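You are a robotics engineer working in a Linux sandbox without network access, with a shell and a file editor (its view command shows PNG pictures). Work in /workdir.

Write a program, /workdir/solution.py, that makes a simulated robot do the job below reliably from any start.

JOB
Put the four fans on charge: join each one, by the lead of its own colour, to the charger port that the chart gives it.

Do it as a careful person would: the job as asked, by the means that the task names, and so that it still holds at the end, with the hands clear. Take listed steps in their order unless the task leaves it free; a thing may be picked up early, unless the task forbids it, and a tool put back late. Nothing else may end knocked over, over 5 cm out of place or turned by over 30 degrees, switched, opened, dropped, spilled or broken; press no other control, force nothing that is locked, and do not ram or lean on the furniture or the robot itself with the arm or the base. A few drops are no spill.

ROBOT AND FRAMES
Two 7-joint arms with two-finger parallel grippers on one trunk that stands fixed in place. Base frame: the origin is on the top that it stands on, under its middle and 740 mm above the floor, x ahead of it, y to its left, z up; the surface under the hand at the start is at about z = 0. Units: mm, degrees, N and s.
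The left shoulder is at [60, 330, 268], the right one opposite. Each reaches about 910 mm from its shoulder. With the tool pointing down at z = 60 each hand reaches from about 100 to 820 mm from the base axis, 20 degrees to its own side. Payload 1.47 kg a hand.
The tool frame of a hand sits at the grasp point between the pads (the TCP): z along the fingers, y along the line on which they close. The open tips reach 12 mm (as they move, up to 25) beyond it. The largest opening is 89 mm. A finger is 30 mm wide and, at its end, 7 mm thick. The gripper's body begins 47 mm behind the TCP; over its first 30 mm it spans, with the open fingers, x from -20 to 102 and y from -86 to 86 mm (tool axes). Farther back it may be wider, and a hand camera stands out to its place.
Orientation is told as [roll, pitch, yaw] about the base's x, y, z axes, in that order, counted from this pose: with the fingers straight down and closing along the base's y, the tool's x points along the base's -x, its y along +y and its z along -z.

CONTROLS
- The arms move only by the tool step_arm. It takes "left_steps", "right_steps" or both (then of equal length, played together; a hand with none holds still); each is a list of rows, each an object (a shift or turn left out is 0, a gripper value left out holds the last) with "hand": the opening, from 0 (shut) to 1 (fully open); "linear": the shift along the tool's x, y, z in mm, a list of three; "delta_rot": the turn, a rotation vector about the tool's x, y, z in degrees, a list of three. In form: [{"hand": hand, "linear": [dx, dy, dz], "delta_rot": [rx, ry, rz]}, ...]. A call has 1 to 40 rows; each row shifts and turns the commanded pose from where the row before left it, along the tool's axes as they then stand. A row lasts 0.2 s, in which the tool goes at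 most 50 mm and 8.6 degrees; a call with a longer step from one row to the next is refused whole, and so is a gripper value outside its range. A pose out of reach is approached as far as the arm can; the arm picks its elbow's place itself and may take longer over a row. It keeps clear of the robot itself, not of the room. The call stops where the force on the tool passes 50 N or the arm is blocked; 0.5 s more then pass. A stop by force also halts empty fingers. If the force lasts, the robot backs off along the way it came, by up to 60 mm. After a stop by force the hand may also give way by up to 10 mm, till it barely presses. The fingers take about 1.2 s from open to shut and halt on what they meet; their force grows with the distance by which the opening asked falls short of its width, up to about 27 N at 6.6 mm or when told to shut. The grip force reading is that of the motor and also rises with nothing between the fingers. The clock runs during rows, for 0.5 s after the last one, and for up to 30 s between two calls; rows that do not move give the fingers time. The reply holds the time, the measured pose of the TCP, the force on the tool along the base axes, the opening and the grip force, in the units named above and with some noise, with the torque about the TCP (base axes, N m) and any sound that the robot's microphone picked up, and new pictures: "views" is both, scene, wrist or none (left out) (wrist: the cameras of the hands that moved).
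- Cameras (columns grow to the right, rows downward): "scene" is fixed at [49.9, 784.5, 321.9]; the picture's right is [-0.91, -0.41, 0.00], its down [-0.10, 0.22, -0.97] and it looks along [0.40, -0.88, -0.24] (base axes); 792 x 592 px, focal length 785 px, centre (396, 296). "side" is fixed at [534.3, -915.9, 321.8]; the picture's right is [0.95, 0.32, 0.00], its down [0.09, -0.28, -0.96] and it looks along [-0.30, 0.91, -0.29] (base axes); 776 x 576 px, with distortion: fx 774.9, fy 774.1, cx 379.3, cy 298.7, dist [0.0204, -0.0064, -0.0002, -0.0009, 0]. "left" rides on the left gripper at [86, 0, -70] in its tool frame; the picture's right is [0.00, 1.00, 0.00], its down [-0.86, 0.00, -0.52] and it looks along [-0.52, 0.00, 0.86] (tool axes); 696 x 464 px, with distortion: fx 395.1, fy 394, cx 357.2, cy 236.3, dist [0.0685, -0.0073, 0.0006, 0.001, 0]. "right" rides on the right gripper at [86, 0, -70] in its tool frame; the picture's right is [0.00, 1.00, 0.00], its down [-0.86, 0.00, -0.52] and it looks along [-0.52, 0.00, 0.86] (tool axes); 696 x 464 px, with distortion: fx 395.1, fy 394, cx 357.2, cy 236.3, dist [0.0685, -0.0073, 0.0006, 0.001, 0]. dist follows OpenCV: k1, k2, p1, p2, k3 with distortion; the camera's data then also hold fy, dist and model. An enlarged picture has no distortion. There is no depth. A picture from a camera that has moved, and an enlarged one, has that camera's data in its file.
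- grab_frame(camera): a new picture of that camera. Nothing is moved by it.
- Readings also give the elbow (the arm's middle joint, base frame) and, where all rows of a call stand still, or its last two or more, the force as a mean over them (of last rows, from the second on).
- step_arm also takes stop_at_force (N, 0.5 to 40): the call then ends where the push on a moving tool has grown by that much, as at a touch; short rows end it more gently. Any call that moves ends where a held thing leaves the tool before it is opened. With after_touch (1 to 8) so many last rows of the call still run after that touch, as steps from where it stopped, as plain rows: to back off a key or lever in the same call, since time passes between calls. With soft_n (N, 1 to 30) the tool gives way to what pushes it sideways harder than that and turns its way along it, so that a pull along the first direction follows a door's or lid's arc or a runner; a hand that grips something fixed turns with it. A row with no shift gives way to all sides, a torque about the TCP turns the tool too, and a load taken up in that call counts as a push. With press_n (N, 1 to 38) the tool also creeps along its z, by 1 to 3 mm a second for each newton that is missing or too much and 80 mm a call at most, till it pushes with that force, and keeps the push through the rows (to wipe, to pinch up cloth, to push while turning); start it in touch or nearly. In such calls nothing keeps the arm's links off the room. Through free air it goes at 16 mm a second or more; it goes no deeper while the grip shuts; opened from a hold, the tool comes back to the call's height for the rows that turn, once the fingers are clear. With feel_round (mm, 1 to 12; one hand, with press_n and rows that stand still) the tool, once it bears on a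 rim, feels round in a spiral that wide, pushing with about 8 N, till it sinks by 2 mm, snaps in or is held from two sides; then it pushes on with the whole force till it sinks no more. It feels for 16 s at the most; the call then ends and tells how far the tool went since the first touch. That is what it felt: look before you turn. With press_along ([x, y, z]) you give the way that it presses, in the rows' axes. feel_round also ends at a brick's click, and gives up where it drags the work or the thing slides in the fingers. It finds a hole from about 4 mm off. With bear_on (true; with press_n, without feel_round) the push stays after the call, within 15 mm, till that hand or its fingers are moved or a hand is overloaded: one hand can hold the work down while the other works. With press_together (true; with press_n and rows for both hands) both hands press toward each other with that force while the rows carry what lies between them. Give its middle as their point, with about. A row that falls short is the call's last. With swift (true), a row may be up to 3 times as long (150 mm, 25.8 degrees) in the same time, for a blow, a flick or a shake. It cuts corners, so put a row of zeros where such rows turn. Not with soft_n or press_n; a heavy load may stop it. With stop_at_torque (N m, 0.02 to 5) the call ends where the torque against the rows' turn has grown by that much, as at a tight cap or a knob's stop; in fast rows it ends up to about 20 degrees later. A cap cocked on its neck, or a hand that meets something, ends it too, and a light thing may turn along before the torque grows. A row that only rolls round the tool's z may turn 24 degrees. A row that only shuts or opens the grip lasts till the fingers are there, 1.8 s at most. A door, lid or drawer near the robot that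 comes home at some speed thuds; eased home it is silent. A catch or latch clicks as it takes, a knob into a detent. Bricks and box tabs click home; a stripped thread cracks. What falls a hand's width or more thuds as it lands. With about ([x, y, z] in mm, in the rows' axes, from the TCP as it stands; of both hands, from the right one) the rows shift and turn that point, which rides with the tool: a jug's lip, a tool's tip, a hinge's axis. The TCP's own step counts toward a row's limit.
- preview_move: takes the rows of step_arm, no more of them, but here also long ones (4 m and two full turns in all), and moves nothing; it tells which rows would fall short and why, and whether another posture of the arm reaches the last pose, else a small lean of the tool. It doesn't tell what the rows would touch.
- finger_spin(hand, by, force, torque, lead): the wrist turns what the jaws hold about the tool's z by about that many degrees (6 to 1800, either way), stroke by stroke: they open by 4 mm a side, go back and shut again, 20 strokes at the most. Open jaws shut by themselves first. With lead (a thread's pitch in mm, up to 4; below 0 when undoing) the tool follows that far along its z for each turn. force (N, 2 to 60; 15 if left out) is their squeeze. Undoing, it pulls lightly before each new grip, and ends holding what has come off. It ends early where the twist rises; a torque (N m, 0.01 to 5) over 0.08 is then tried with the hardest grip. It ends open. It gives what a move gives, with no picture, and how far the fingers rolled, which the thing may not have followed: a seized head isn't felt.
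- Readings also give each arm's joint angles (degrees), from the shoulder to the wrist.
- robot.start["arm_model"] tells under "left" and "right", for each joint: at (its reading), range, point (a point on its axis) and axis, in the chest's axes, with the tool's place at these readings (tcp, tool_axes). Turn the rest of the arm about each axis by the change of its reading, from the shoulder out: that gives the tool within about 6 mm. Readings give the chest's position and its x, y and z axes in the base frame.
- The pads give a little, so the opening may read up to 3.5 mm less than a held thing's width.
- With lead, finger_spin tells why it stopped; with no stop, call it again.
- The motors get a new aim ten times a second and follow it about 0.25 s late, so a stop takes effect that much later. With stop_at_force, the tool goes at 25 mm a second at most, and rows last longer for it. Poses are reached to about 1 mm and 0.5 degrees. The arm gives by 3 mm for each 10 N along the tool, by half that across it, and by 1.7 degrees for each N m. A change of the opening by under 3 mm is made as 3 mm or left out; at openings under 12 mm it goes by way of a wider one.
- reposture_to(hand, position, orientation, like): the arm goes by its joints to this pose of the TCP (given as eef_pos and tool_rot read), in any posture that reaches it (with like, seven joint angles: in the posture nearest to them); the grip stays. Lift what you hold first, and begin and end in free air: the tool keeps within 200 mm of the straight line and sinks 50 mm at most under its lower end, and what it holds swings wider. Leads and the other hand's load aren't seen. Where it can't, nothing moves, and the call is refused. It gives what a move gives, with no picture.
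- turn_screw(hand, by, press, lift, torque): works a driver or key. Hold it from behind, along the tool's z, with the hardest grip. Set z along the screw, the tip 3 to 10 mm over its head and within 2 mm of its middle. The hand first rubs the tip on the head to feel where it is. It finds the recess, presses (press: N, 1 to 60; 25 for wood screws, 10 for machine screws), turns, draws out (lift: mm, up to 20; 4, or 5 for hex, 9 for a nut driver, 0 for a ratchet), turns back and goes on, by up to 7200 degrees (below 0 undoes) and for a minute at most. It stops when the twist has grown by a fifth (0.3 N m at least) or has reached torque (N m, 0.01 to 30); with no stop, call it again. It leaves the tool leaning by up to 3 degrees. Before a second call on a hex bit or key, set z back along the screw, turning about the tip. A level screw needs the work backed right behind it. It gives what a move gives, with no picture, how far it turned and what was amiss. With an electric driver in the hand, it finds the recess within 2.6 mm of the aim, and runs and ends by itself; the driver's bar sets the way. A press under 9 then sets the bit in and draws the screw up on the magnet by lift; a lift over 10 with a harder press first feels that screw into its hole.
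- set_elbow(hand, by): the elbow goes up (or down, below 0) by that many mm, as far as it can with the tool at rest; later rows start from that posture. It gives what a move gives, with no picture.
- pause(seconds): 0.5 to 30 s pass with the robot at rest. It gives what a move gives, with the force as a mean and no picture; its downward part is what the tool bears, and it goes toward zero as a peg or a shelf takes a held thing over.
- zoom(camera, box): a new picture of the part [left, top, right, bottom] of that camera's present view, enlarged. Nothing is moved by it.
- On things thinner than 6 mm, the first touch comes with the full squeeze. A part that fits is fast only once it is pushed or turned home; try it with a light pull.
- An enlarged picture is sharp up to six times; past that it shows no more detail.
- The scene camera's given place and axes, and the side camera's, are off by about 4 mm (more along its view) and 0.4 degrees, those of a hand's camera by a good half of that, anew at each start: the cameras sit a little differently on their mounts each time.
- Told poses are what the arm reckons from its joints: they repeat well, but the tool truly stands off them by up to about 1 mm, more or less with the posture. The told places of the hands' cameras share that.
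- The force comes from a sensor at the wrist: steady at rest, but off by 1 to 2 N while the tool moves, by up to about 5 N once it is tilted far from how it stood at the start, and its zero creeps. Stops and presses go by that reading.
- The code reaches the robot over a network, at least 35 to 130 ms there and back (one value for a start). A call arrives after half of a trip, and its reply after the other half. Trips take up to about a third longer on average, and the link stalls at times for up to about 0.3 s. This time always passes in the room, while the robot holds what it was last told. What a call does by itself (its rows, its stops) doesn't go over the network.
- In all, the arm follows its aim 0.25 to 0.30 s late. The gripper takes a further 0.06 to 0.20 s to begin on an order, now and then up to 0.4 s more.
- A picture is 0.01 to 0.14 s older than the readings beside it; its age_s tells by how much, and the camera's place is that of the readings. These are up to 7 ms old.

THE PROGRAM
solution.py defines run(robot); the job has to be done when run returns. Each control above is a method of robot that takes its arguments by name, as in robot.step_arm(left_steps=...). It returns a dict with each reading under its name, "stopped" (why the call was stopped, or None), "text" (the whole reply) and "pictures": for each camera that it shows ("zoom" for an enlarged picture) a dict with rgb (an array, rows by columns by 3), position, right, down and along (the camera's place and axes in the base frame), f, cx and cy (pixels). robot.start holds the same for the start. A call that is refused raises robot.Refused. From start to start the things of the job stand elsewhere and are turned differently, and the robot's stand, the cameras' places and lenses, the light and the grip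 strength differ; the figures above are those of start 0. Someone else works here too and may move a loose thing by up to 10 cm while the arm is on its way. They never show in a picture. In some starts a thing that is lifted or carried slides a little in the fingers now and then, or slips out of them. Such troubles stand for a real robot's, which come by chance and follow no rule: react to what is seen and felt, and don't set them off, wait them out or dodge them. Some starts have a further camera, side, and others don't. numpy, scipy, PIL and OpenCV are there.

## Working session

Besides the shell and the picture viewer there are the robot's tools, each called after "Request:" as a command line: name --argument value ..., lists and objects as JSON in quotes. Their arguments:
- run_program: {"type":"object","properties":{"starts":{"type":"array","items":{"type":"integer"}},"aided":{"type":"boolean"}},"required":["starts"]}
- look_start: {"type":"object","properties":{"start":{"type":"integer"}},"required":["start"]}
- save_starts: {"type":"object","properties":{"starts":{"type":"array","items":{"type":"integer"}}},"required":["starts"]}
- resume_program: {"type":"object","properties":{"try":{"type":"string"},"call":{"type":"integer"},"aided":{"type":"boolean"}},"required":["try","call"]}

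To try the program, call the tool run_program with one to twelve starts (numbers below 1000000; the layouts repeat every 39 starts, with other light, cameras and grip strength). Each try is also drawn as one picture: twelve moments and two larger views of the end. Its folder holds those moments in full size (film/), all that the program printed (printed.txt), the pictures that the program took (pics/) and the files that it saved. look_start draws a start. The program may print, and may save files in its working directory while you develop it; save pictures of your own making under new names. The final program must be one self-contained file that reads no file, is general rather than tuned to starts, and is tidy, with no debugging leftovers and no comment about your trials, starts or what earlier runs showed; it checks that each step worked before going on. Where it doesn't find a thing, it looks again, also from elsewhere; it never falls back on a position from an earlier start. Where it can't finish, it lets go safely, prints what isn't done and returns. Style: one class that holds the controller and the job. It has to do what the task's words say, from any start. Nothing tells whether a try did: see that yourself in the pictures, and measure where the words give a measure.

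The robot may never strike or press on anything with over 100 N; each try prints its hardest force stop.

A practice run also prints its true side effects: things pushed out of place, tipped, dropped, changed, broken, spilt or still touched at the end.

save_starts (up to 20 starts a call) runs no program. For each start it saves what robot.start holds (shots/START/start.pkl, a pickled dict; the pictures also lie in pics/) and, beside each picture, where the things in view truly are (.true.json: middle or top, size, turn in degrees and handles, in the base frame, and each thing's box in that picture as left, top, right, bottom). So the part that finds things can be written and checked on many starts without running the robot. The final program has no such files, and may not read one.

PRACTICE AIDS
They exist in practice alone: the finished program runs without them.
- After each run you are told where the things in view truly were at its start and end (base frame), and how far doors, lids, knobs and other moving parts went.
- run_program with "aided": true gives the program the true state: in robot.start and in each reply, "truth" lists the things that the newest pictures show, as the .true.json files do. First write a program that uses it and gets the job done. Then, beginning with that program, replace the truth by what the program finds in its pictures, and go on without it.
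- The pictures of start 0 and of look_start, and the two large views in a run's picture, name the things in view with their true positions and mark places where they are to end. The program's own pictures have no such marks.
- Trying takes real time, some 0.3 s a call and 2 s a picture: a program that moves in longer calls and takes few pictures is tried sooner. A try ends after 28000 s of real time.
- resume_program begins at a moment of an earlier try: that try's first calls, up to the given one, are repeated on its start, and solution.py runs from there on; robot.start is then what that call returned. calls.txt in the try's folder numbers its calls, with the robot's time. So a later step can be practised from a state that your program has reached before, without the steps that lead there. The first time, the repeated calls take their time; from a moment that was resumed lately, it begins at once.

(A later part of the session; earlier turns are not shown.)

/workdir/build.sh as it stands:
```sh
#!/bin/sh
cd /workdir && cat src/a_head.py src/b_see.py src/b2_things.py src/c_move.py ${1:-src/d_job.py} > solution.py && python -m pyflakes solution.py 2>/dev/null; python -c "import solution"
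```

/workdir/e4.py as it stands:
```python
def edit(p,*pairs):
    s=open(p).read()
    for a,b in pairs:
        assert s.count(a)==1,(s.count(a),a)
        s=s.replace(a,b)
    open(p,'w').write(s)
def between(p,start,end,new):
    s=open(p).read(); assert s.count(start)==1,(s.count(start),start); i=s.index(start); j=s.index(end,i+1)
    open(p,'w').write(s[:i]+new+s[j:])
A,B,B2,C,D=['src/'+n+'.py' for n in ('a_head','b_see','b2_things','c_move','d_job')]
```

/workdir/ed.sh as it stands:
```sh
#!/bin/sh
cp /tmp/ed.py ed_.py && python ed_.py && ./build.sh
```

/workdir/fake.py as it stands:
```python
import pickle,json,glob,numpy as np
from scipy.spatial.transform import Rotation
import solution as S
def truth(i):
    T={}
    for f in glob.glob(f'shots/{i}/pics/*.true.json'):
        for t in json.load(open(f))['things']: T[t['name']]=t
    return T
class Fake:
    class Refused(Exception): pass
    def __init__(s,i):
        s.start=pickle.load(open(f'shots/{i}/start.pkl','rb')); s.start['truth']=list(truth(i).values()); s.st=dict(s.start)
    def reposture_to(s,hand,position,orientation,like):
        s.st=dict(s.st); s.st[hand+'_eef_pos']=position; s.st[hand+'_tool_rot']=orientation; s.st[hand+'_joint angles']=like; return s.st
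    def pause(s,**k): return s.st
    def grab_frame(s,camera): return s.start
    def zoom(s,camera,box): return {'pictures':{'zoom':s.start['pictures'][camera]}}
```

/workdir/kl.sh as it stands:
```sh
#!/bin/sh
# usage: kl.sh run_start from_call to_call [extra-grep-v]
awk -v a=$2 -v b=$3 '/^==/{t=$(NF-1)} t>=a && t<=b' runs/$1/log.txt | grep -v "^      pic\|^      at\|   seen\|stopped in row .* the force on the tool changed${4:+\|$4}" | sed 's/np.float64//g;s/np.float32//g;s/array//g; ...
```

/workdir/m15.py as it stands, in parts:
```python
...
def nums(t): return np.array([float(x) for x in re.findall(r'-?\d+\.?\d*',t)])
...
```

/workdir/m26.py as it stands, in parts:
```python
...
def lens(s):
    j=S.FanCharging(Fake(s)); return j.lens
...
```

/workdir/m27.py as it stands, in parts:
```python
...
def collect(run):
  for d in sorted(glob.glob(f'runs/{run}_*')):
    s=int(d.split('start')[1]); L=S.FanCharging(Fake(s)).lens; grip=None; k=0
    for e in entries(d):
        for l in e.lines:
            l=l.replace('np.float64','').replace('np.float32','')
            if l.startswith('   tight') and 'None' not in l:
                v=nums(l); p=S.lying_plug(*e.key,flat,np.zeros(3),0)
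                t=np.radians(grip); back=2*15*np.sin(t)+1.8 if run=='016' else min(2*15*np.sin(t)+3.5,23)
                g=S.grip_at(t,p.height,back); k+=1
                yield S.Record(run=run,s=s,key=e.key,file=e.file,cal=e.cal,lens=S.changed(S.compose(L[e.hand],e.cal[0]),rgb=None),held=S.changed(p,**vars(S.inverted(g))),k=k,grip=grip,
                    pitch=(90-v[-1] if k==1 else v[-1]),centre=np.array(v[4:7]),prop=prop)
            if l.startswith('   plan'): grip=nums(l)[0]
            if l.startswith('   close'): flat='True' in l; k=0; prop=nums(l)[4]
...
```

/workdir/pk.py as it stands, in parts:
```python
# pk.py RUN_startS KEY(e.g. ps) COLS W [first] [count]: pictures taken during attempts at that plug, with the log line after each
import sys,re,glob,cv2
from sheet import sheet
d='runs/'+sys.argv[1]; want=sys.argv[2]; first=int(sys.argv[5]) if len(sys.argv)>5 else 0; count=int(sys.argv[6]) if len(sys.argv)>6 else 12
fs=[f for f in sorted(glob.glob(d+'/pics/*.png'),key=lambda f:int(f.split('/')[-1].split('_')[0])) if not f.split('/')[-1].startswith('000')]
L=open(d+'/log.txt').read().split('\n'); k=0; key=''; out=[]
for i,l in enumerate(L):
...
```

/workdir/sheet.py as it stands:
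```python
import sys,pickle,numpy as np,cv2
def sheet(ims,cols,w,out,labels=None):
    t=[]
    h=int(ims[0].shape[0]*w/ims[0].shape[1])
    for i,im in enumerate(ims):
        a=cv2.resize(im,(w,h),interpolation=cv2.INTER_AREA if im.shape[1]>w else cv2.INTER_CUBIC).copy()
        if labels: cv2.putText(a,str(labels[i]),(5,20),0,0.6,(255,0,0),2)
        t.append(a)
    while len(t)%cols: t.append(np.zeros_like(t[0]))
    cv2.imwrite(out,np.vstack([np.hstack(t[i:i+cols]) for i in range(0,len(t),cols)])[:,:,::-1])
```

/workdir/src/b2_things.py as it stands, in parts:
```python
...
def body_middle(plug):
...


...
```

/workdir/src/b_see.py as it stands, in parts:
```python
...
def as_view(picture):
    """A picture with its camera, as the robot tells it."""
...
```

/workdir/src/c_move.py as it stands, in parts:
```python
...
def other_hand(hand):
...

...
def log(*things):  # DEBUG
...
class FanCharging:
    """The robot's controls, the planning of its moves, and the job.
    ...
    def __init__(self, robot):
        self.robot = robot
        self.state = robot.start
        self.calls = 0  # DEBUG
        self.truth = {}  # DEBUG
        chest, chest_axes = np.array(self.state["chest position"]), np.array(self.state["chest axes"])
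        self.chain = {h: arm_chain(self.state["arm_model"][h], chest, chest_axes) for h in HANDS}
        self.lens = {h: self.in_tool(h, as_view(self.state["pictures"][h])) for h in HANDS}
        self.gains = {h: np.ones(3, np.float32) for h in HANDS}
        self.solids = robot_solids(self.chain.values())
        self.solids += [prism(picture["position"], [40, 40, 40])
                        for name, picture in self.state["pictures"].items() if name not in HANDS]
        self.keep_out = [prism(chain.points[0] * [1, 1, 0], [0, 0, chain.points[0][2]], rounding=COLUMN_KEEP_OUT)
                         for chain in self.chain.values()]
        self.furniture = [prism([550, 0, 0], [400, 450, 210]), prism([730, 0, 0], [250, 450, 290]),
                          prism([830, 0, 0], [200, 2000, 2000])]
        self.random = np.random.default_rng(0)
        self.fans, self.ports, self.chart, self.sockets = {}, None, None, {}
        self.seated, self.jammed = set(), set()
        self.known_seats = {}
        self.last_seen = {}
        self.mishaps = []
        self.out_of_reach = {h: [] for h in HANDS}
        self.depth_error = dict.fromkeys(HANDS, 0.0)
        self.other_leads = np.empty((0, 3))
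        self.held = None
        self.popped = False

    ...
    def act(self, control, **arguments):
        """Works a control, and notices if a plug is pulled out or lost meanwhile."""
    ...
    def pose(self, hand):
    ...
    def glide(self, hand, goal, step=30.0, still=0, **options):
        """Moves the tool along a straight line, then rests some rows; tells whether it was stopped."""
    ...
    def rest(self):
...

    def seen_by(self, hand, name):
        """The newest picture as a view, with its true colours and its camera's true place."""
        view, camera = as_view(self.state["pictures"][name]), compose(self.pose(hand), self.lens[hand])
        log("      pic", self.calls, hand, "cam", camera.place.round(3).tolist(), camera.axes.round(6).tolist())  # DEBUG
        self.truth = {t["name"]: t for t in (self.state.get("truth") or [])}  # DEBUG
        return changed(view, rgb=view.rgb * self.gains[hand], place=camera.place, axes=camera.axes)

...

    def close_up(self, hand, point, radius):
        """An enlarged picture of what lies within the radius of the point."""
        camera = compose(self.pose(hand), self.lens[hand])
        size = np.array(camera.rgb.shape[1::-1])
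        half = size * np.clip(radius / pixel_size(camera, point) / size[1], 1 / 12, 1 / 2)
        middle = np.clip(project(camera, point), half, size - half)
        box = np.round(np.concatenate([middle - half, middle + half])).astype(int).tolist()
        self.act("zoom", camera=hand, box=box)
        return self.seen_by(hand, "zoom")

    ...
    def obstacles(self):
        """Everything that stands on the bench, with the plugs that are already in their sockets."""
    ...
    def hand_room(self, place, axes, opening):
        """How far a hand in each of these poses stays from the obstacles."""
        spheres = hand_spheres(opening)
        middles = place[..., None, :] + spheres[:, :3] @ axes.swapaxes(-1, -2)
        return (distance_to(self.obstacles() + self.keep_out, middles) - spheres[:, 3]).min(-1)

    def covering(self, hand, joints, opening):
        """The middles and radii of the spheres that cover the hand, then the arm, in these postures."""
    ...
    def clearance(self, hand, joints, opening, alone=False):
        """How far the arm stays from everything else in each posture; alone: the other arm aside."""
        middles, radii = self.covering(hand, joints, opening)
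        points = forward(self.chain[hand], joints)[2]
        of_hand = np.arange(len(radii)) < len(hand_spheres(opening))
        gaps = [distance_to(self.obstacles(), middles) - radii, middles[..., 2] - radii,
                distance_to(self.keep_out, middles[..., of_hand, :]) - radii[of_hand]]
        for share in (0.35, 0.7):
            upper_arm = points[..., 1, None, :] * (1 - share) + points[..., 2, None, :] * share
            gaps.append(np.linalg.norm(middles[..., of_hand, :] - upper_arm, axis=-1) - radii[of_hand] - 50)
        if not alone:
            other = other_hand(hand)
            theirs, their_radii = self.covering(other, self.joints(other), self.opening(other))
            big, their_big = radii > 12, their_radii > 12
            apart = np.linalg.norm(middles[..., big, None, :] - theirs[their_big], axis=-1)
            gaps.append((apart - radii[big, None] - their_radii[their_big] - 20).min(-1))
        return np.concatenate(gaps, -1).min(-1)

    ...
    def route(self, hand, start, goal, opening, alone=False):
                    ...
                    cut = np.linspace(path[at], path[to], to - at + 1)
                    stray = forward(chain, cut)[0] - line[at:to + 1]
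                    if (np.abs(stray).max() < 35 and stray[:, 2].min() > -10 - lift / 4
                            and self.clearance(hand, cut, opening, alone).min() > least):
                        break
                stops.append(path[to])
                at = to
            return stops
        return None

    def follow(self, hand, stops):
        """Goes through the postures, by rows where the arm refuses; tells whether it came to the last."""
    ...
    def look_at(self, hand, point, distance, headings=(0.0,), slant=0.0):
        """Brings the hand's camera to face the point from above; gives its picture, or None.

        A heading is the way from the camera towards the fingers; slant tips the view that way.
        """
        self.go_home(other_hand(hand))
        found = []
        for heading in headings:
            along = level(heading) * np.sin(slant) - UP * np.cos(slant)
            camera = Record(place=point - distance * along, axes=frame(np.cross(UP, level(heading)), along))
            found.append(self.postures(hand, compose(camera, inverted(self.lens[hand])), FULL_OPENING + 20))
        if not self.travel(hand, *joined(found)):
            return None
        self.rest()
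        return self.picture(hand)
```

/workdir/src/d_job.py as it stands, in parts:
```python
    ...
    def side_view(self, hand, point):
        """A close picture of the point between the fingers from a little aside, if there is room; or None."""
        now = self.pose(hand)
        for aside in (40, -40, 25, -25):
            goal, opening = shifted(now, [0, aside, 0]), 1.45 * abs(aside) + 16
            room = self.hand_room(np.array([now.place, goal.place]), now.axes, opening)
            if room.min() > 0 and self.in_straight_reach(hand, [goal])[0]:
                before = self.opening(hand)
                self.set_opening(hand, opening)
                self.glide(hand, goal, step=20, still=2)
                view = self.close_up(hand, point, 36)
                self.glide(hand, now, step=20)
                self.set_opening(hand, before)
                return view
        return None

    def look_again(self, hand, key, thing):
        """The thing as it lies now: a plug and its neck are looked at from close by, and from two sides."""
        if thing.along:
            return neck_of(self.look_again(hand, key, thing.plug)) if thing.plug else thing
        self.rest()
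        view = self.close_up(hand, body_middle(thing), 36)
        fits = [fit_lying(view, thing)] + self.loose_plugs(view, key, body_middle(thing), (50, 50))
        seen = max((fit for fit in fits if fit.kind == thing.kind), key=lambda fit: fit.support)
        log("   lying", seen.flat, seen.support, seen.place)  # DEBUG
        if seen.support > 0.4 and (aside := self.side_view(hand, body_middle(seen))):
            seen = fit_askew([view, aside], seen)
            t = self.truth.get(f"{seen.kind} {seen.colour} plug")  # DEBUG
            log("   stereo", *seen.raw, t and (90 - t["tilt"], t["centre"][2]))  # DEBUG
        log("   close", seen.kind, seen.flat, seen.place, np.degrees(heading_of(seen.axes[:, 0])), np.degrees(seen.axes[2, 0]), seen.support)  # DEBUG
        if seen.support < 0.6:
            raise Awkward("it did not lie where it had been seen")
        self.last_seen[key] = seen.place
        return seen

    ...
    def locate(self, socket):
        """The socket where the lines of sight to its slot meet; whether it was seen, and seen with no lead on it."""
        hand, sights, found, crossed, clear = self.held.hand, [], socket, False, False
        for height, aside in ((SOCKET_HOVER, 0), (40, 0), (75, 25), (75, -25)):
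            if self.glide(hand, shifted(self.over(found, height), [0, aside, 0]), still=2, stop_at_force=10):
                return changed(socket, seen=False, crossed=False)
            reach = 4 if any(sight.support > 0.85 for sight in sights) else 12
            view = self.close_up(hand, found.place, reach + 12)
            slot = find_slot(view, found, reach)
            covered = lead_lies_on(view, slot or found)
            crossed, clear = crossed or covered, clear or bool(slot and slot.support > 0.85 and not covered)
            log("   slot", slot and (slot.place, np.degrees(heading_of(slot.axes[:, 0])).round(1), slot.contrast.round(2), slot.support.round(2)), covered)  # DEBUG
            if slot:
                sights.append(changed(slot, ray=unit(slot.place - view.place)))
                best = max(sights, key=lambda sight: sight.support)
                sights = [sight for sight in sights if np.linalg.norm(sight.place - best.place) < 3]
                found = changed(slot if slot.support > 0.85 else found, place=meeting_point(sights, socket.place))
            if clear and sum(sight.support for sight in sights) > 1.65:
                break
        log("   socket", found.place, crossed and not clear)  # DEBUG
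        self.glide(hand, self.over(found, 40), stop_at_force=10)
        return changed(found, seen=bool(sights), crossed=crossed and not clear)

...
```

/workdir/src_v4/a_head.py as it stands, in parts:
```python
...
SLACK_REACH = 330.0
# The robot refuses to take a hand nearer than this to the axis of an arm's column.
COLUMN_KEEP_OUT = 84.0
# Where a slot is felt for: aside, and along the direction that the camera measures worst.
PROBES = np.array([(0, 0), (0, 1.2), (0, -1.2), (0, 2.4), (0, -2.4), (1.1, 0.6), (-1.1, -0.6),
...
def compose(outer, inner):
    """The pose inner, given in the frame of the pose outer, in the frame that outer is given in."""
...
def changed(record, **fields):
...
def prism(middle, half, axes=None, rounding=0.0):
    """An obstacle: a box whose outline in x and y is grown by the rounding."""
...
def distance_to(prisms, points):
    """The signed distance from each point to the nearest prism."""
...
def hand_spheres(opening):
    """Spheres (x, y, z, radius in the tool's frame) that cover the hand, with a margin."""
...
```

```bash
cd /workdir; awk '$2>305 && $2<320' runs/017_start5/calls.txt; cp solution.py /tmp/keep.py; cat > solution.py <<'E'
import numpy as np
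from scipy.spatial.transform import Rotation
def run(robot):
    s=robot.start
    print({k:v for k,v in s.items() if 'joint' in k or 'pos' in k or 'rot' in k})
    R=Rotation.from_euler('xyz',s['left_tool_rot'],degrees=True).as_matrix()@np.diag([-1,1,-1])
    for d in ([0,0,-30],[0,30,0],[30,0,0],[0,0,30],[-8,30,-110],[0,-30,0]):
        r=robot.preview_move(left_steps=[{'linear':(np.array(d)@R).tolist()}])
        print(d,r['text'][-420:])
    r=robot.zoom(camera='left',box=[100,100,400,300]); print(list(r))
    r=robot.grab_frame(camera='scene'); print(list(r))
    r=robot.grab_frame(camera='side')
E
```

```text
202 305.9 s step_arm
203 306.7 s step_arm
204 308.1 s step_arm
205 310.3 s step_arm
206 310.3 s zoom
207 311.9 s reposture_to
208 313.4 s reposture_to
209 314.2 s step_arm
210 315.2 s reposture_to
211 316.1 s step_arm
212 318.1 s step_arm
213 318.9 s step_arm
```

Request:
resume_program --try "017_start5" --call 208

```text
start 5: the program ran to its end; ended at 314 s after 9 calls; force stops 0; side effects: cr yellow lead a is still touched; picture: runs/019_start5/film.png
truly, at the start (base frame, mm): pink charging lead middle [424.0, 292.0, 3.0]; large pink plug middle [295.0, 322.0, 5.0], turned -94.0 degrees; small pink plug middle [294.0, 275.0, 5.0], turned -87.0 degrees; teal charging lead middle [364.0, 227.0, 2.0]; large teal plug middle [236.0, 188.0, 5.0], turned -63.0 degrees; small teal plug middle [261.0, 147.0, 5.0], turned -63.0 degrees; yellow charging lead middle [330.0, -389.0, 3.0]; large yellow plug middle [220.0, -322.0, 5.0], turned -107.0 degrees; small yellow plug middle [198.0, -365.0, 5.0], turned -105.0 degrees; blue charging lead middle [331.0, -438.0, 3.0]; large blue plug middle [196.0, -450.0, 5.0], turned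 -80.0 degrees; small blue plug middle [217.0, -494.0, 5.0], turned -76.0 degrees; pink hand fan middle [392.0, 59.0, 31.0], turned -90.0 degrees; port chart middle [612.0, -125.0, 133.0], turned -91.0 degrees; teal hand fan middle [392.0, -47.0, 31.0], turned -90.0 degrees; yellow hand fan middle [392.0, -153.0, 31.0], turned -90.0 degrees
truly, at the end (base frame, mm): pink charging lead middle [334.0, -48.0, 67.0]; large pink plug middle [222.0, -46.0, 45.0], turned 90.0 degrees; small pink plug middle [381.0, 59.0, 58.0], turned 90.0 degrees; teal charging lead middle [364.0, 227.0, 2.0]; large teal plug middle [236.0, 188.0, 5.0], turned -63.0 degrees; small teal plug middle [261.0, 147.0, 5.0], turned -63.0 degrees; yellow charging lead middle [312.0, -206.0, 162.0]; large yellow plug middle [227.0, -219.0, 258.0], turned 99.0 degrees; small yellow plug middle [381.0, -153.0, 58.0], turned 89.0 degrees; blue charging lead middle [271.0, -288.0, 98.0]; large blue plug middle [236.0, -353.0, 13.0], turned -12.0 degrees; small blue plug middle [254.0, -398.0, 10.0], turned -11.0 degrees; blue hand fan middle [392.0, -259.0, 31.0], turned -90.0 degrees; yellow hand fan middle [391.0, -153.0, 31.0], turned -90.0 degrees; teal hand fan middle [392.0, -47.0, 31.0], turned -90.0 degrees; pink hand fan middle [391.0, 59.0, 31.0], turned -90.0 degrees
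{'left_eef_pos': [207.0, -219.8, 280.8], 'left_tool_rot': [-6.2, -27.5, 11.7], 'left_joint angles': [79.2, 14.5, 7.2, 94.5, -31.7, 71.2, -73.3], 'right_eef_pos': [299.5, -500.4, 350.0], 'right_tool_rot': [-0.1, 0.0, -90.1], 'right_joint angles': [18.2, -46.6, -33.2, 127.0, -23.5, 94.2, -97.6], 'chest position': [0.1, 0.1, 267.8]}
[0, 0, -30] left hand would fall short: row 1 (row 1: the arm would meet the other arm; short by 28.0 mm and 0.0 degrees; no clear posture reaches the last pose from here; it does with the tool turned by [-11.0, 9.0, -6.0] degrees about the base axes)
[0, 30, 0] every row is in reach
[30, 0, 0] every row is in reach
[0, 0, 30] every row is in reach
[-8, 30, -110] left hand would fall short: row 1 (row 1: the arm would meet the other arm; short by 111.0 mm and 0.0 degrees; another posture of the arm reaches the last pose)
[0, -30, 0] left hand would fall short: row 1 (row 1: the arm would meet the other arm; short by 28.0 mm and 0.0 degrees; no clear posture reaches the last pose from here; it does with the tool turned by [-11.0, 9.0, -6.0] degrees about the base axes)
['stopped', 'text', '2.31 times; it has an f, cx and cy of its own', 'pictures']
['stopped', 'text', 'taken', 'pictures']
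```

```bash
cd /workdir; cp /tmp/keep.py solution.py; cat > a_.py <<'E'
from dv import *
from m15 import nums
def gaps(j,h,q):
    o=S.other_hand(h); p=j.chain[o].points[0]
    m,r=j.covering(h,np.radians(q),15)
    col=[S.prism(p*[1,1,0],[0,0,p[2]])]
    g=S.distance_to(col,m)-r; i=g.argmin(); n=len(S.hand_spheres(15))
    cam=n-6
    return g[i].round(),i-n,m[i].round(),g[cam].round()
for s,q in [(5,[79.2,14.5,7.2,94.5,-31.7,71.2,-73.3]),(5,[81.7,10.2,7.5,100.9,-40.9,70.2,-67]),(10,[79.0, 14.5, 8.7, 94.3, -31.8, 72.3, -74.1]),(10,[81.4, 10.1, 8.8, 100.3, -40.5, 71.2, -67.6]),(16,[81.8,14.3,-0.1,125.2,69.9,44.8,-125.6])]:
    print(s,gaps(S.FanCharging(Fake(s)),'left',q))
D=[]
for d in glob.glob('runs/01[5678]_*'):
    s=int(d.split('start')[1]); j=S.FanCharging(Fake(s))
    L=open(d+'/log.txt').read().split('\n')
    for i,l in enumerate(L):
        if l.startswith('      at'):
            v=nums(l); h=l.split()[2]; q=v[5:12]; dev=v[12]; g=gaps(j,h,q)
            if g[0]<150: D.append((g[0],g[1],g[3],'refused' in L[i-1],dev,s,h,tuple(g[2])))
for x in sorted(set(D))[:50]: print(x)
E
python a_.py | sed 's/np.float64//g;s/np.int64//g'
```

```text
5 ((85.0), (-6), array([  88., -235.,  309.]), (85.0))
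5 ((96.0), (-6), array([  82., -219.,  303.]), (96.0))
10 ((86.0), (-6), array([  78., -232.,  309.]), (86.0))
10 ((97.0), (-6), array([  74., -218.,  307.]), (97.0))
16 ((94.0), (-12), array([  67., -222.,  158.]), (115.0))
((80.0), (0), (257.0), False, (1.0), 18, 'right', ((200.0), (270.0), (233.0)))
((81.0), (-6), (81.0), False, (2.0), 10, 'left', ((114.0), (-274.0), (336.0)))
((81.0), (-6), (81.0), False, (3.0), 10, 'left', ((101.0), (-259.0), (330.0)))
((83.0), (-28), (147.0), True, (15.0), 16, 'left', ((102.0), (-220.0), (194.0)))
((83.0), (-28), (147.0), True, (25.0), 16, 'left', ((102.0), (-220.0), (194.0)))
((83.0), (-6), (83.0), False, (2.0), 5, 'left', ((89.0), (-237.0), (307.0)))
((88.0), (-28), (154.0), True, (7.0), 16, 'left', ((108.0), (-216.0), (188.0)))
((88.0), (-28), (154.0), True, (15.0), 16, 'left', ((108.0), (-216.0), (188.0)))
((88.0), (-28), (156.0), True, (7.0), 16, 'left', ((108.0), (-216.0), (190.0)))
((88.0), (-6), (88.0), False, (3.0), 10, 'left', ((81.0), (-230.0), (309.0)))
((89.0), (-27), (161.0), True, (14.0), 16, 'left', ((96.0), (-205.0), (221.0)))
((89.0), (-27), (161.0), True, (23.0), 16, 'left', ((96.0), (-205.0), (221.0)))
((89.0), (-6), (89.0), False, (1.0), 5, 'left', ((111.0), (-263.0), (340.0)))
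((91.0), (-27), (161.0), True, (9.0), 16, 'left', ((94.0), (-202.0), (215.0)))
((91.0), (-27), (161.0), True, (12.0), 16, 'left', ((94.0), (-202.0), (215.0)))
((91.0), (-6), (91.0), False, (1.0), 16, 'left', ((51.0), (-248.0), (344.0)))
((93.0), (-27), (164.0), True, (6.0), 16, 'left', ((98.0), (-201.0), (215.0)))
((93.0), (-9), (122.0), True, (20.0), 10, 'left', ((98.0), (-201.0), (258.0)))
((94.0), (-9), (122.0), False, (6.0), 10, 'left', ((101.0), (-201.0), (260.0)))
((94.0), (-6), (94.0), False, (3.0), 10, 'left', ((101.0), (-234.0), (320.0)))
((95.0), (-12), (111.0), False, (3.0), 16, 'left', ((61.0), (-221.0), (126.0)))
((95.0), (-6), (95.0), False, (1.0), 10, 'left', ((101.0), (-258.0), (350.0)))
((96.0), (-9), (123.0), True, (11.0), 10, 'left', ((107.0), (-201.0), (258.0)))
((96.0), (-9), (123.0), True, (20.0), 5, 'left', ((107.0), (-201.0), (258.0)))
((96.0), (-6), (96.0), False, (3.0), 5, 'left', ((81.0), (-222.0), (311.0)))
((97.0), (-6), (97.0), False, (4.0), 10, 'left', ((73.0), (-219.0), (310.0)))
((98.0), (-12), (114.0), False, (3.0), 16, 'left', ((58.0), (-218.0), (116.0)))
((98.0), (-6), (98.0), False, (2.0), 10, 'left', ((131.0), (-276.0), (348.0)))
((100.0), (-18), (100.0), False, (3.0), 21, 'right', ((163.0), (318.0), (96.0)))
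((100.0), (-6), (100.0), False, (2.0), 10, 'left', ((177.0), (-296.0), (262.0)))
((101.0), (-28), (170.0), True, (18.0), 16, 'left', ((113.0), (-204.0), (235.0)))
((101.0), (-11), (120.0), False, (4.0), 16, 'left', ((147.0), (-232.0), (164.0)))
((101.0), (-11), (123.0), True, (22.0), 16, 'left', ((87.0), (-205.0), (294.0)))
((102.0), (-10), (107.0), True, (9.0), 10, 'left', ((122.0), (-214.0), (309.0)))
((104.0), (-6), (104.0), False, (3.0), 5, 'left', ((176.0), (-293.0), (300.0)))
((104.0), (-6), (104.0), True, (6.0), 5, 'left', ((79.0), (-209.0), (294.0)))
((108.0), (-6), (108.0), True, (7.0), 5, 'left', ((77.0), (-201.0), (237.0)))
((109.0), (-6), (109.0), False, (2.0), 5, 'left', ((153.0), (-282.0), (348.0)))
((109.0), (-6), (109.0), False, (2.0), 21, 'right', ((120.0), (260.0), (361.0)))
((109.0), (-6), (109.0), False, (3.0), 18, 'right', ((188.0), (298.0), (271.0)))
((110.0), (-6), (110.0), False, (0.0), 16, 'left', ((119.0), (-287.0), (378.0)))
((110.0), (-6), (110.0), False, (1.0), 10, 'left', ((189.0), (-303.0), (230.0)))
((111.0), (-30), (131.0), False, (4.0), 16, 'right', ((149.0), (242.0), (120.0)))
((113.0), (-28), (186.0), False, (3.0), 16, 'left', ((120.0), (-195.0), (266.0)))
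((113.0), (-6), (113.0), True, (15.0), 16, 'left', ((26.0), (-222.0), (342.0)))
((115.0), (-6), (115.0), False, (0.0), 10, 'left', ((193.0), (-300.0), (222.0)))
((118.0), (-27), (142.0), False, (3.0), 5, 'left', ((210.0), (-276.0), (278.0)))
((118.0), (-6), (118.0), False, (4.0), 16, 'left', ((115.0), (-201.0), (220.0)))
((119.0), (-6), (119.0), False, (1.0), 18, 'right', ((188.0), (272.0), (282.0)))
((119.0), (-6), (119.0), False, (3.0), 5, 'left', ((200.0), (-350.0), (265.0)))
```

```bash
cd /workdir; cat > /tmp/ed.py <<'E'
from e4 import *
between(C,'    def seen_by(self','    def close_up(','''    def taken(self, hand, picture):
        """A picture of the resting hand's camera as a view, with its true colours and the camera's true place."""
        view, camera = as_view(picture), compose(self.pose(hand), self.lens[hand])
        self.calls += 1  # DEBUG
        log("      pic", self.calls, hand, "cam", camera.place.round(3).tolist(), camera.axes.round(6).tolist())  # DEBUG
        return changed(view, rgb=view.rgb * self.gains[hand], place=camera.place, axes=camera.axes)

    def picture(self, hand):
        self.rest()
        return self.taken(hand, self.robot.grab_frame(camera=hand)["pictures"][hand])

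''')
edit(C,('''        self.act("zoom", camera=hand, box=box)
        return self.seen_by(hand, "zoom")''','''        self.truth = {t["name"]: t for t in ((reply := self.robot.zoom(camera=hand, box=box)).get("truth") or [])}  # DEBUG
        return self.taken(hand, reply["pictures"]["zoom"])  # DEBUG
        return self.taken(hand, self.robot.zoom(camera=hand, box=box)["pictures"]["zoom"])'''),
('''        """An enlarged picture of what lies within the radius of the point."""
''','''        """An enlarged picture of what lies within the radius of the point."""
        self.rest()
'''),
('''            return None
        self.rest()
        return self.picture(hand)''','''            return None
        return self.picture(hand)'''),
('''        self.keep_out = [prism(chain.points[0] * [1, 1, 0], [0, 0, chain.points[0][2]], rounding=COLUMN_KEEP_OUT)
                         for chain in self.chain.values()]
''','''        self.columns = {h: prism(chain.points[0] * [1, 1, 0], [0, 0, chain.points[0][2]], rounding=COLUMN_KEEP_OUT)
                        for h, chain in self.chain.items()}
'''),
('self.obstacles() + self.keep_out, middles)','[*self.obstacles(), *self.columns.values()], middles)'),
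('''        gaps = [distance_to(self.obstacles(), middles) - radii, middles[..., 2] - radii,
                distance_to(self.keep_out, middles[..., of_hand, :]) - radii[of_hand]]
''','''        gaps = [distance_to(self.obstacles(), middles) - radii, middles[..., 2] - radii]
        gaps += [distance_to([column], middles[..., of_hand, :]) - radii[of_hand] - OTHER_ARM_MARGIN * (owner != hand)
                 for owner, column in self.columns.items()]
'''))
edit(A,('''# The robot refuses to take a hand nearer than this to the axis of an arm's column.
COLUMN_KEEP_OUT = 84.0
''','''# The robot keeps a hand this far from the axis of its arm's column, and by a margin more from the other's.
COLUMN_KEEP_OUT, OTHER_ARM_MARGIN = 84.0, 20.0
'''))
edit(D,('''        self.rest()
        view = self.close_up(hand, body_middle(thing), 36)''','''        view = self.close_up(hand, body_middle(thing), 36)'''),
('self.glide(hand, goal, step=20, still=2)','self.glide(hand, goal, step=20)'),
('[0, aside, 0]), still=2, stop_at_force=10)','[0, aside, 0]), stop_at_force=10)'))
E
./ed.sh; grep -n "keep_out" solution.py; cat m25.py; ./kl.sh 017_start10 1110 2000 "feed\|   push " | cut -c1-200
```

```text
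from t3 import *
import sys
for s in map(int,sys.argv[1:]):
    j,P,x0,yc=world2(s); j.fans={c:j.sockets[c,'small'] for c in S.COLOURS}; t=time.time()
    order=j.order_of_leads(); o=f'{s} {x0:.0f} {yc:.0f} {time.time()-t:.0f}s'
    for c in order:
        for k in ('small','large'):
            key=c,k; o+=f' {c[0]}{k[0]}'
            if key in P:
                pl=next(j.pick_plans(P[key],True),None); o+=':'+(f'{pl.hand[0]}{np.degrees(pl.grip.tilt):.0f}/{pl.cost:.1f}' if pl else 'NONE')
            j.seated.add(key)
    print(o,flush=True)
== ('blue', 'large') 740 1117.4 153.44
 plan right 38.0 1.39 [ 59. 7. -50. 144. -37. 71. 151.] [ 70. -8. -36. 136. 16. 83. 29.]
 lying True 0.97
 close large True [ 319.56 -456.59 4.51] -118.85 0.03 0.97
 touch [0.01 0.36 3.99] [-2.7 -0.2 1.5]
 awkward something lay in the fingers' way
 plan right 60.0 0.26 [ 46. -18. -49. 153. -45. 64. 148.] False
 lying True 0.93
 close large True [ 319.9 -456.64 4.51] -118.68 -0.02 0.93
 touch [ 0.12 0.26 -0.67] [-1.7 0.1 1.3]
 shut [0.22 0.26 0.83] [-2. -0.4 1.1] 17.1
 spots [1.3]
 lay [ 303. -492.12 4.5 ] -120.0 [ 314.07 -472.95 53.2 ]
 laid [ 0.03 -0.25 -0.9 ] [-1.8 -0.4 0.3]
SETBACK ('blue', 'large') something lay in the fingers' way
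== ('blue', 'large') 775 1183.5 173.46
 plan right 32.0 1.2 [ 63. 7. -56. 149. -46. 70. 153.] [ 76. -15. -39. 140. 11. 78. 35.]
 lying True 1.0
 close large True [ 305.36 -491.96 4.52] -113.1 -0.06 1.0
 touch [-0.52 0.13 -0.82] [-2.9 -0.2 1.2]
 shut [-0.52 0.13 0.58] [-3.1 -0.6 0.9] 16.8
 tight [-0.23 0.17 0.01] 0.66 (([-15.16, -0.12, 0.43]), 93)
 slot (([ 223.25, -117.48, 30. ]), (-0.2), (0.81), (1.0)) False
 slot (([ 223.12, -117.57, 30. ]), (-0.2), (0.8), (1.0)) False
 socket [ 223.34 -117.53 30.13] False
 tight [1.12 0.23 0.03] 0.61 (([-15.29, -0.49, 0.12]), 5)
 # 821 step_arm ['heard: snap'] None
 pushed [ 0. -1.97] True -1.81 1.8 12.9 -9.53 [-1.75 0.06 -0.43] -0.1
 depth -1.75 {'left': (-0.4167753365561076), 'right': (-1.840227986655981)}
== ('yellow', 'large') 825 1247.5 176.76
 plan left 45.0 6.77 [ 62. 36. 2. 98. 67. 39. -109.] [104. 18. -14. 112. -48. 61. -61.]
 lying True 1.0
 close large True [ 252.8 -332.06 4.47] -121.19 0.05 1.0
 touch [-1.46 -0.69 -0.94] [ 0. -0.1 1.1]
 shut [-0.16 -0.79 1.46] [ 1.7 -0.5 1.9] 17.1
 tight [-0.16 -0.31 -0.01] 0.76 (([-15.09, 0.98, 0.42]), 90)
 slot (([ 221.56, -189.55, 30. ]), (-0.1), (0.72), (1.0)) False
 slot (([ 222.56, -189.6 , 30. ]), (-0.1), (0.72), (1.0)) False
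 socket [ 221.37 -189.57 30.57] False
 tight [-1.03 0.57 -0.01] 0.7 (([-14.35, -0.12, 0.58]), 1)
 pushed [ 0. -0.42] False 88.14 0.0 0.6 88.14 [-0.96 0.21 99.14] 0.0
 sweep 44.89 6.0 30.0 False 1.0 [-0.96 0.31 89.04] [ 0.6 0.3 -0.1]
 sweep 134.89 6.0 30.0 False 1.0 [-0.26 -0.79 89.44] [0. 0.2 0.1]
 slot (([ 221.57, -189.49, 30. ]), (-0.1), (0.72), (1.0)) False
 slot (([ 221.72, -189.46, 30. ]), (-0.1), (0.71), (1.0)) False
 socket [ 221.57 -189.47 30.06] False
 tight [ 0.29 -0.25 -0.01] 0.66 (([-14.14, 0.32, 0.59]), 1)
 pushed [ 0. -0.42] False 90.96 0.0 0.4 90.96 [ -1.84 0.73 102.06] 0.0
 sweep 89.89 4.0 30.0 False 1.0 [-1.94 0.83 90.76] [ 0.4 0. -0.3]
 sweep 179.89 30.0 30.0 False 1.0 [ 0.16 0.13 89.46] [ 0.6 -0.3 -0.1]
 slot (([ 221.49, -189.29, 30. ]), (-0.1), (0.71), (1.0)) False
 slot (([ 221.56, -189.4 , 30. ]), (-0.1), (0.72), (1.0)) False
 socket [ 221.5 -189.35 30.03] False
 tight [-0.03 -0.12 0. ] 0.6 (([-14.13, 0.27, 0.28]), 1)
 pushed [ 0. -0.42] False 90.73 0.0 0.3 90.73 [ -1.57 -0.19 101.73] 0.0Traceback (most recent call last):
  File "<string>", line 1, in <module>
    import solution
  File "/workdir/solution.py", line 971
    self.truth = {t["name"]: t for t in ((reply := self.robot.zoom(camera=hand, box=box)).get("truth") or [])}  # DEBUG
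                                          ^^^^^^^^^^^^^^^^^^^^^^^^^^^^^^^^^^^^^^^^^^^^^^
SyntaxError: assignment expression cannot be used in a comprehension iterable expression
```

View /workdir/runs/017_start10/film.png

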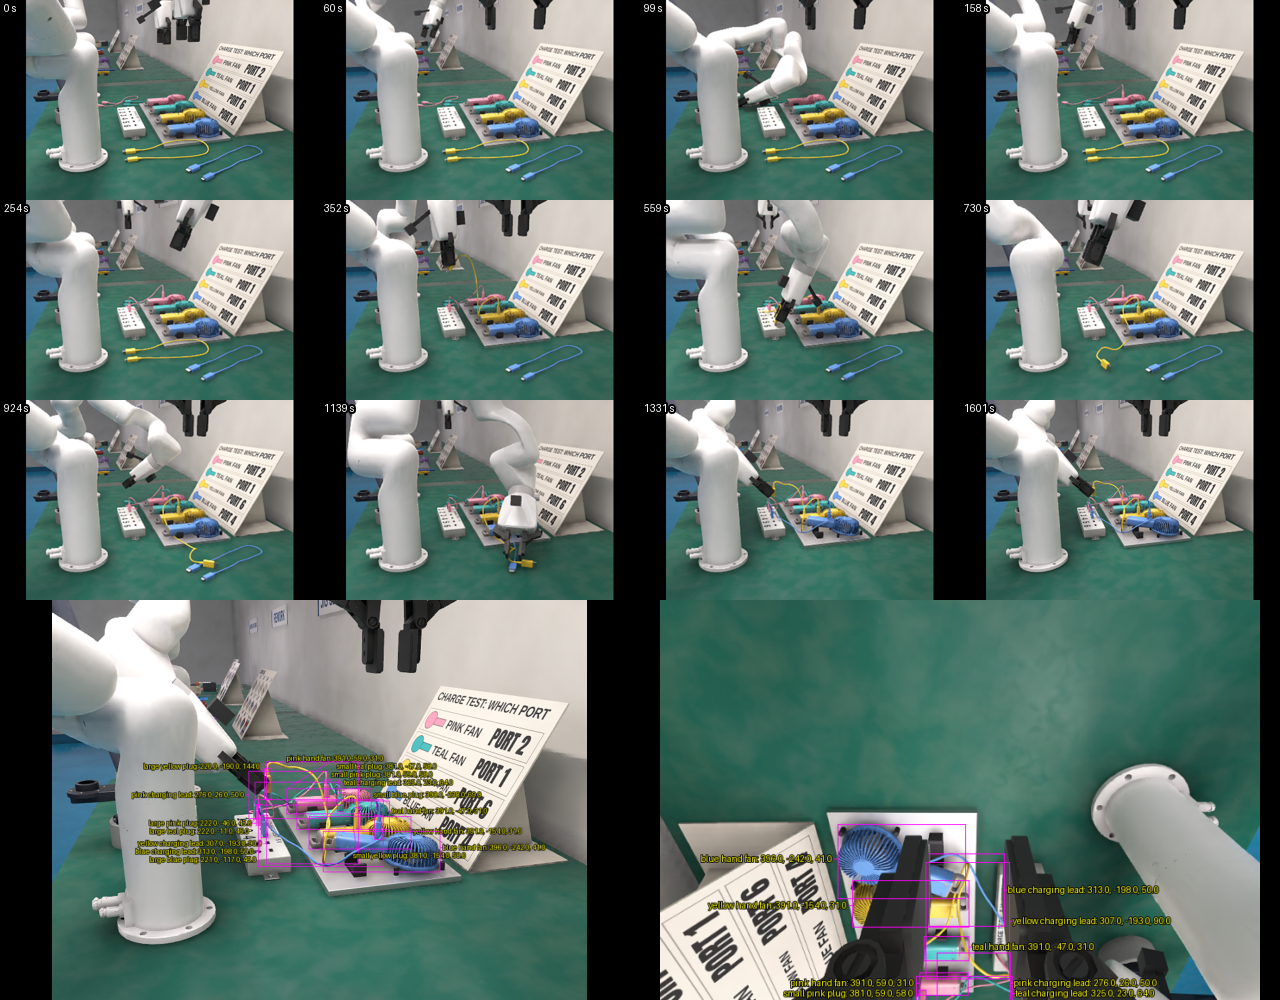

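```bash
cd /workdir; cat > /tmp/ed.py <<'E'
from e4 import *
edit(C,('''        self.truth = {t["name"]: t for t in ((reply := self.robot.zoom(camera=hand, box=box)).get("truth") or [])}  # DEBUG
''','''        reply = self.robot.zoom(camera=hand, box=box); self.truth = {t["name"]: t for t in (reply.get("truth") or [])}  # DEBUG
'''))
E
./ed.sh; (python m25.py 5 10 13 16 21 > /tmp/m25a.txt 2>&1 &) ; ./kl.sh 017_start23 420 1030 "feed\|   push \|slot" | cut -c1-150
```

```text
== ('teal', 'small') 307 426.0 40.36
 awkward no hand can take it where it lies
 plan left 60.0 0.12 [ 44. 13. -51. 130. -5. 69. 154.] False
 lying True 1.0
 close small True [367.62 419.2 4.45] 159.48 0.16 1.0
 touch [ 0.05 -0.21 -0.54] [-0.6 -0.4 0.5]
 shut [ 0.25 -0.11 0.66] [ 0.1 -0.1 -0.4] 12.8
 spots [1.61]
 lay [386. 450. 4.5] 180.0 [408.2 450. 52.8]
 laid [-0.4 -0.6 0.1] [-0.2 -0.1 -0.6]
SETBACK ('teal', 'small') no hand can take it where it lies
== ('teal', 'small') 337 494.9 64.41
 awkward it was not found
 pieces 2390 [386.04 449.35 3.5 ] [(([398., 462., 2.]), 20, 162), (([410., 455., 5.]), 31, 154), (([415., 443., 18.]), 41, 147), (([424., 449., 6.]), 
 plan left 60.0 0.16 [ 38. 23. -51. 119. 2. 72. 146.] False
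 touch [ 0.35 -0.77 -1.54] [ 0. -0.8 1.4]
 shut [-0.45 0.03 -0.44] [ 0. -0.2 -0.1] 0.0
 plan left 60.0 0.13 [ 44. 15. -52. 126. -9. 68. 142.] False
 touch [ -0.02 -0.01 -12.65] [ 0.1 -0.2 0.1]
 shut [ -0.12 -0.21 -11.55] [ 0.1 -0.5 -0.4] 0.0
 plan left 60.0 0.13 [ 43. 17. -50. 124. -7. 68. 141.] False
 touch [ 0.94 1.04 -11.03] [ 0.1 -0.7 0.4]
 shut [ 0.84 0.84 -9.53] [ 0. -0.6 0.3] 1.6
 spots [9. 1.85]
 lay [419.28 471. 4.5 ] -140.0 [458.82 504.18 55. ]
 laid [ 1.18 -0.28 0.1 ] [ 0. -0.6 -0.2]
SETBACK ('teal', 'small') it was not found
== ('teal', 'small') 456 690.0 115.82
 plan left 32.0 1.43 [ 23. 57. -51. 86. 10. 106. 140.] [ 42. 20. -32. 101. 14. 94. 3.]
 lying True 1.0
 close small True [398.45 492.4 4.47] 175.42 0.11 1.0
 touch [1.46 0.51 6.83] [ 0.2 -0.5 1.3]
 awkward something lay in the fingers' way
 plan left 60.0 0.19 [ 26. 25. -47. 116. 5. 74. 149.] False
 lying True 1.0
 close small True [398.59 492.36 4.46] 175.45 0.14 1.0
 touch [ 0.77 -0.21 6.35] [-0.2 -1.4 1.5]
 plan left 60.0 0.22 [ 24. 30. -45. 109. 8. 77. 149.] False
 lying True 1.0
 close small True [398.45 492.69 4.47] 175.46 0.11 1.0
 touch [ 0.11 0.02 -0.52] [-0.3 -0.5 0.8]
 shut [0.01 0.02 0.28] [-0.4 -0.3 0.4] 2.0
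 spots [1.77]
 lay [446. 510. 4.5] 180.0 [490. 510. 53.2]
 laid [ 0.7 0.2 -0.5] [-0.1 -0.7 -0.1]
SETBACK ('teal', 'small') something lay in the fingers' way
== ('teal', 'small') 501 765.7 135.77
 plan left 32.0 1.57 [ 13. 65. -49. 67. 13. 115. 142.] [ 42. 20. -32. 101. 14. 94. 3.]
 lying True 1.0
 close small True [438.66 509.98 4.47] 178.79 0.07 1.0
 touch [0.87 0.44 8.11] [ 0. -0.4 0.9]
 awkward something lay in the fingers' way
 plan left 60.0 0.25 [ 21. 35. -47. 104. 11. 79. 147.] False
 lying True 1.0
 close small True [438.92 509.7 4.46] 178.78 0.08 1.0
 touch [1.5 0.1 6.02] [ 0.6 -1. 1.9]
 plan left 60.0 0.29 [ 18. 40. -45. 96. 13. 83. 147.] False
 lying True 1.0
 close small True [438.73 509.82 4.47] 178.7 0.07 1.0
 touch [-0.29 -0.22 -0.45] [-0.7 -0.4 0.8]
 shut [-0.29 0.08 0.45] [-0.4 -0.4 0.2] 2.4
 spots [2.68 2.1 ]
 lay [476. 510. 4.5] 180.0 [520. 510. 52.9]
 laid [-0.3 0.7 -0.9] [-0.6 -0.4 -0.3]
SETBACK ('teal', 'small') something lay in the fingers' way
== ('teal', 'large') 545 841.3 155.8
 plan left 38.0 1.57 [ 24. 57. -50. 83. 4. 95. 130.] [ 58. -9. -44. 135. 4. 88. 15.]
 lying True 1.0
 close large True [461.48 532.98 4.47] 156.5 0.03 1.0
 touch [0.26 0.74 8.04] [-0.6 -0.3 0.7]
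 awkward something lay in the fingers' way
 plan left 60.0 0.24 [ 24. 35. -47. 105. 4. 72. 132.] False
 lying True 1.0
 close large True [461.77 533.33 4.46] 156.51 0.05 1.0
 touch [0.68 0.53 8.21] [-0.6 -0.6 0.8]
 plan left 60.0 0.26 [ 23. 39. -45. 98. 6. 75. 133.] False
 lying True 1.0
 close large True [461.64 533.22 4.48] 156.59 0.03 1.0
 touch [ 0.57 -0.08 2.3 ] [-0.6 -0.9 0.4]
 # 584 step_arm ['heard: thud'] None
 shut [-0.23 0.72 3.6 ] [-0.4 -0.4 -0.3] 0.0
 pieces 2884 [461.64 533.22 4.48] [(([490., 538., 4.]), 31, 141), (([501., 528., 4.]), 42, 147), (([509., 519., 11.]), 55, 151), (([501., 523., 45.]),
 plan left 60.0 0.25 [ 25. 36. -46. 103. 2. 70. 126.] False
 touch [ 0.5 -0.18 3.22] [-0.3 -0.8 0. ]
 shut [ 0. -0.28 4.32] [-0.5 -0.3 -0.3] 0.0
 plan left 60.0 0.26 [ 24. 38. -45. 98. 4. 74. 129.] False
 touch [ 0.21 -0.96 -9.7 ] [-0.3 -0.6 0.4]
 shut [ 0.31 0.34 -8.3 ] [ 0. -0.3 0.5] 2.0
 spots [ inf 9. 9. 2.55 5.54 inf 3.54 9. 9. 9. inf]
 lay [413.16 535.21 4.5 ] -20.0 [361.66 553.96 53.1 ]
 laid [-1.96 -0.46 1.1 ] [-0.4 -0.7 -0.6]
SETBACK ('teal', 'large') something lay in the fingers' way
== ('teal', 'large') 626 976.9 186.38
 awkward no hand can take it where it lies
 plan left 60.0 0.23 [ 27. 34. -50. 110. -2. 62. 119.] False
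 lying True 1.0
 close large True [474.37 565.51 4.43] 137.61 0.1 1.0
 touch [ 0.43 -0.24 -0.74] [-0.3 -0.8 0.2]
 shut [ 0.13 -0.14 0.26] [-0.5 -0.6 -0.1] 16.8
 spots [9. 1.25]
 lay [386.84 544.79 4.5 ] 160.0 [407.73 537.19 52.5 ]
 laid [-0.13 -0.39 -0.1 ] [-0.3 -0.4 -0.6]
SETBACK ('teal', 'large') no hand can take it where it lies
== ('teal', 'large') 651 1025.6 202.3
 plan left 27.0 1.08 [ 27. 54. -50. 95. -4. 94. 133.] [ 52. -21. -35. 143. -2. 80. 22.]
 lying True 1.0
 close large True [386.92 545.16 4.45] 157.77 0.04 1.0
 touch [-0.39 0.77 -0.75] [-0.3 -0.3 -0.3]
 shut [-0.39 0.17 0.45] [-0.2 -0.5 -0.5] 16.8
 tight [ 0.32 -0.04 -0.03] 0.67 (([-14.58, -0.33, 0.35]), 90)
 socket [270.42 239.15 30.5 ] False
 tight [-1.3 -0.37 -0.02] 0.47 (([-13.43, 0.58, 0.23]), 1)
 # 693 step_arm ['heard: snap'] None
 pushed [0. 0.66] True -0.35 2.36 14.7 -8.67 [1.26 0.52 0.43] 0.1
 depth 1.26 {'left': (1.0198088235564327), 'right': (0.8368445764008404)}
```

```bash
cd /workdir; python pk.py 017_start23 ts 5 380 0 25
```

```text
37
```

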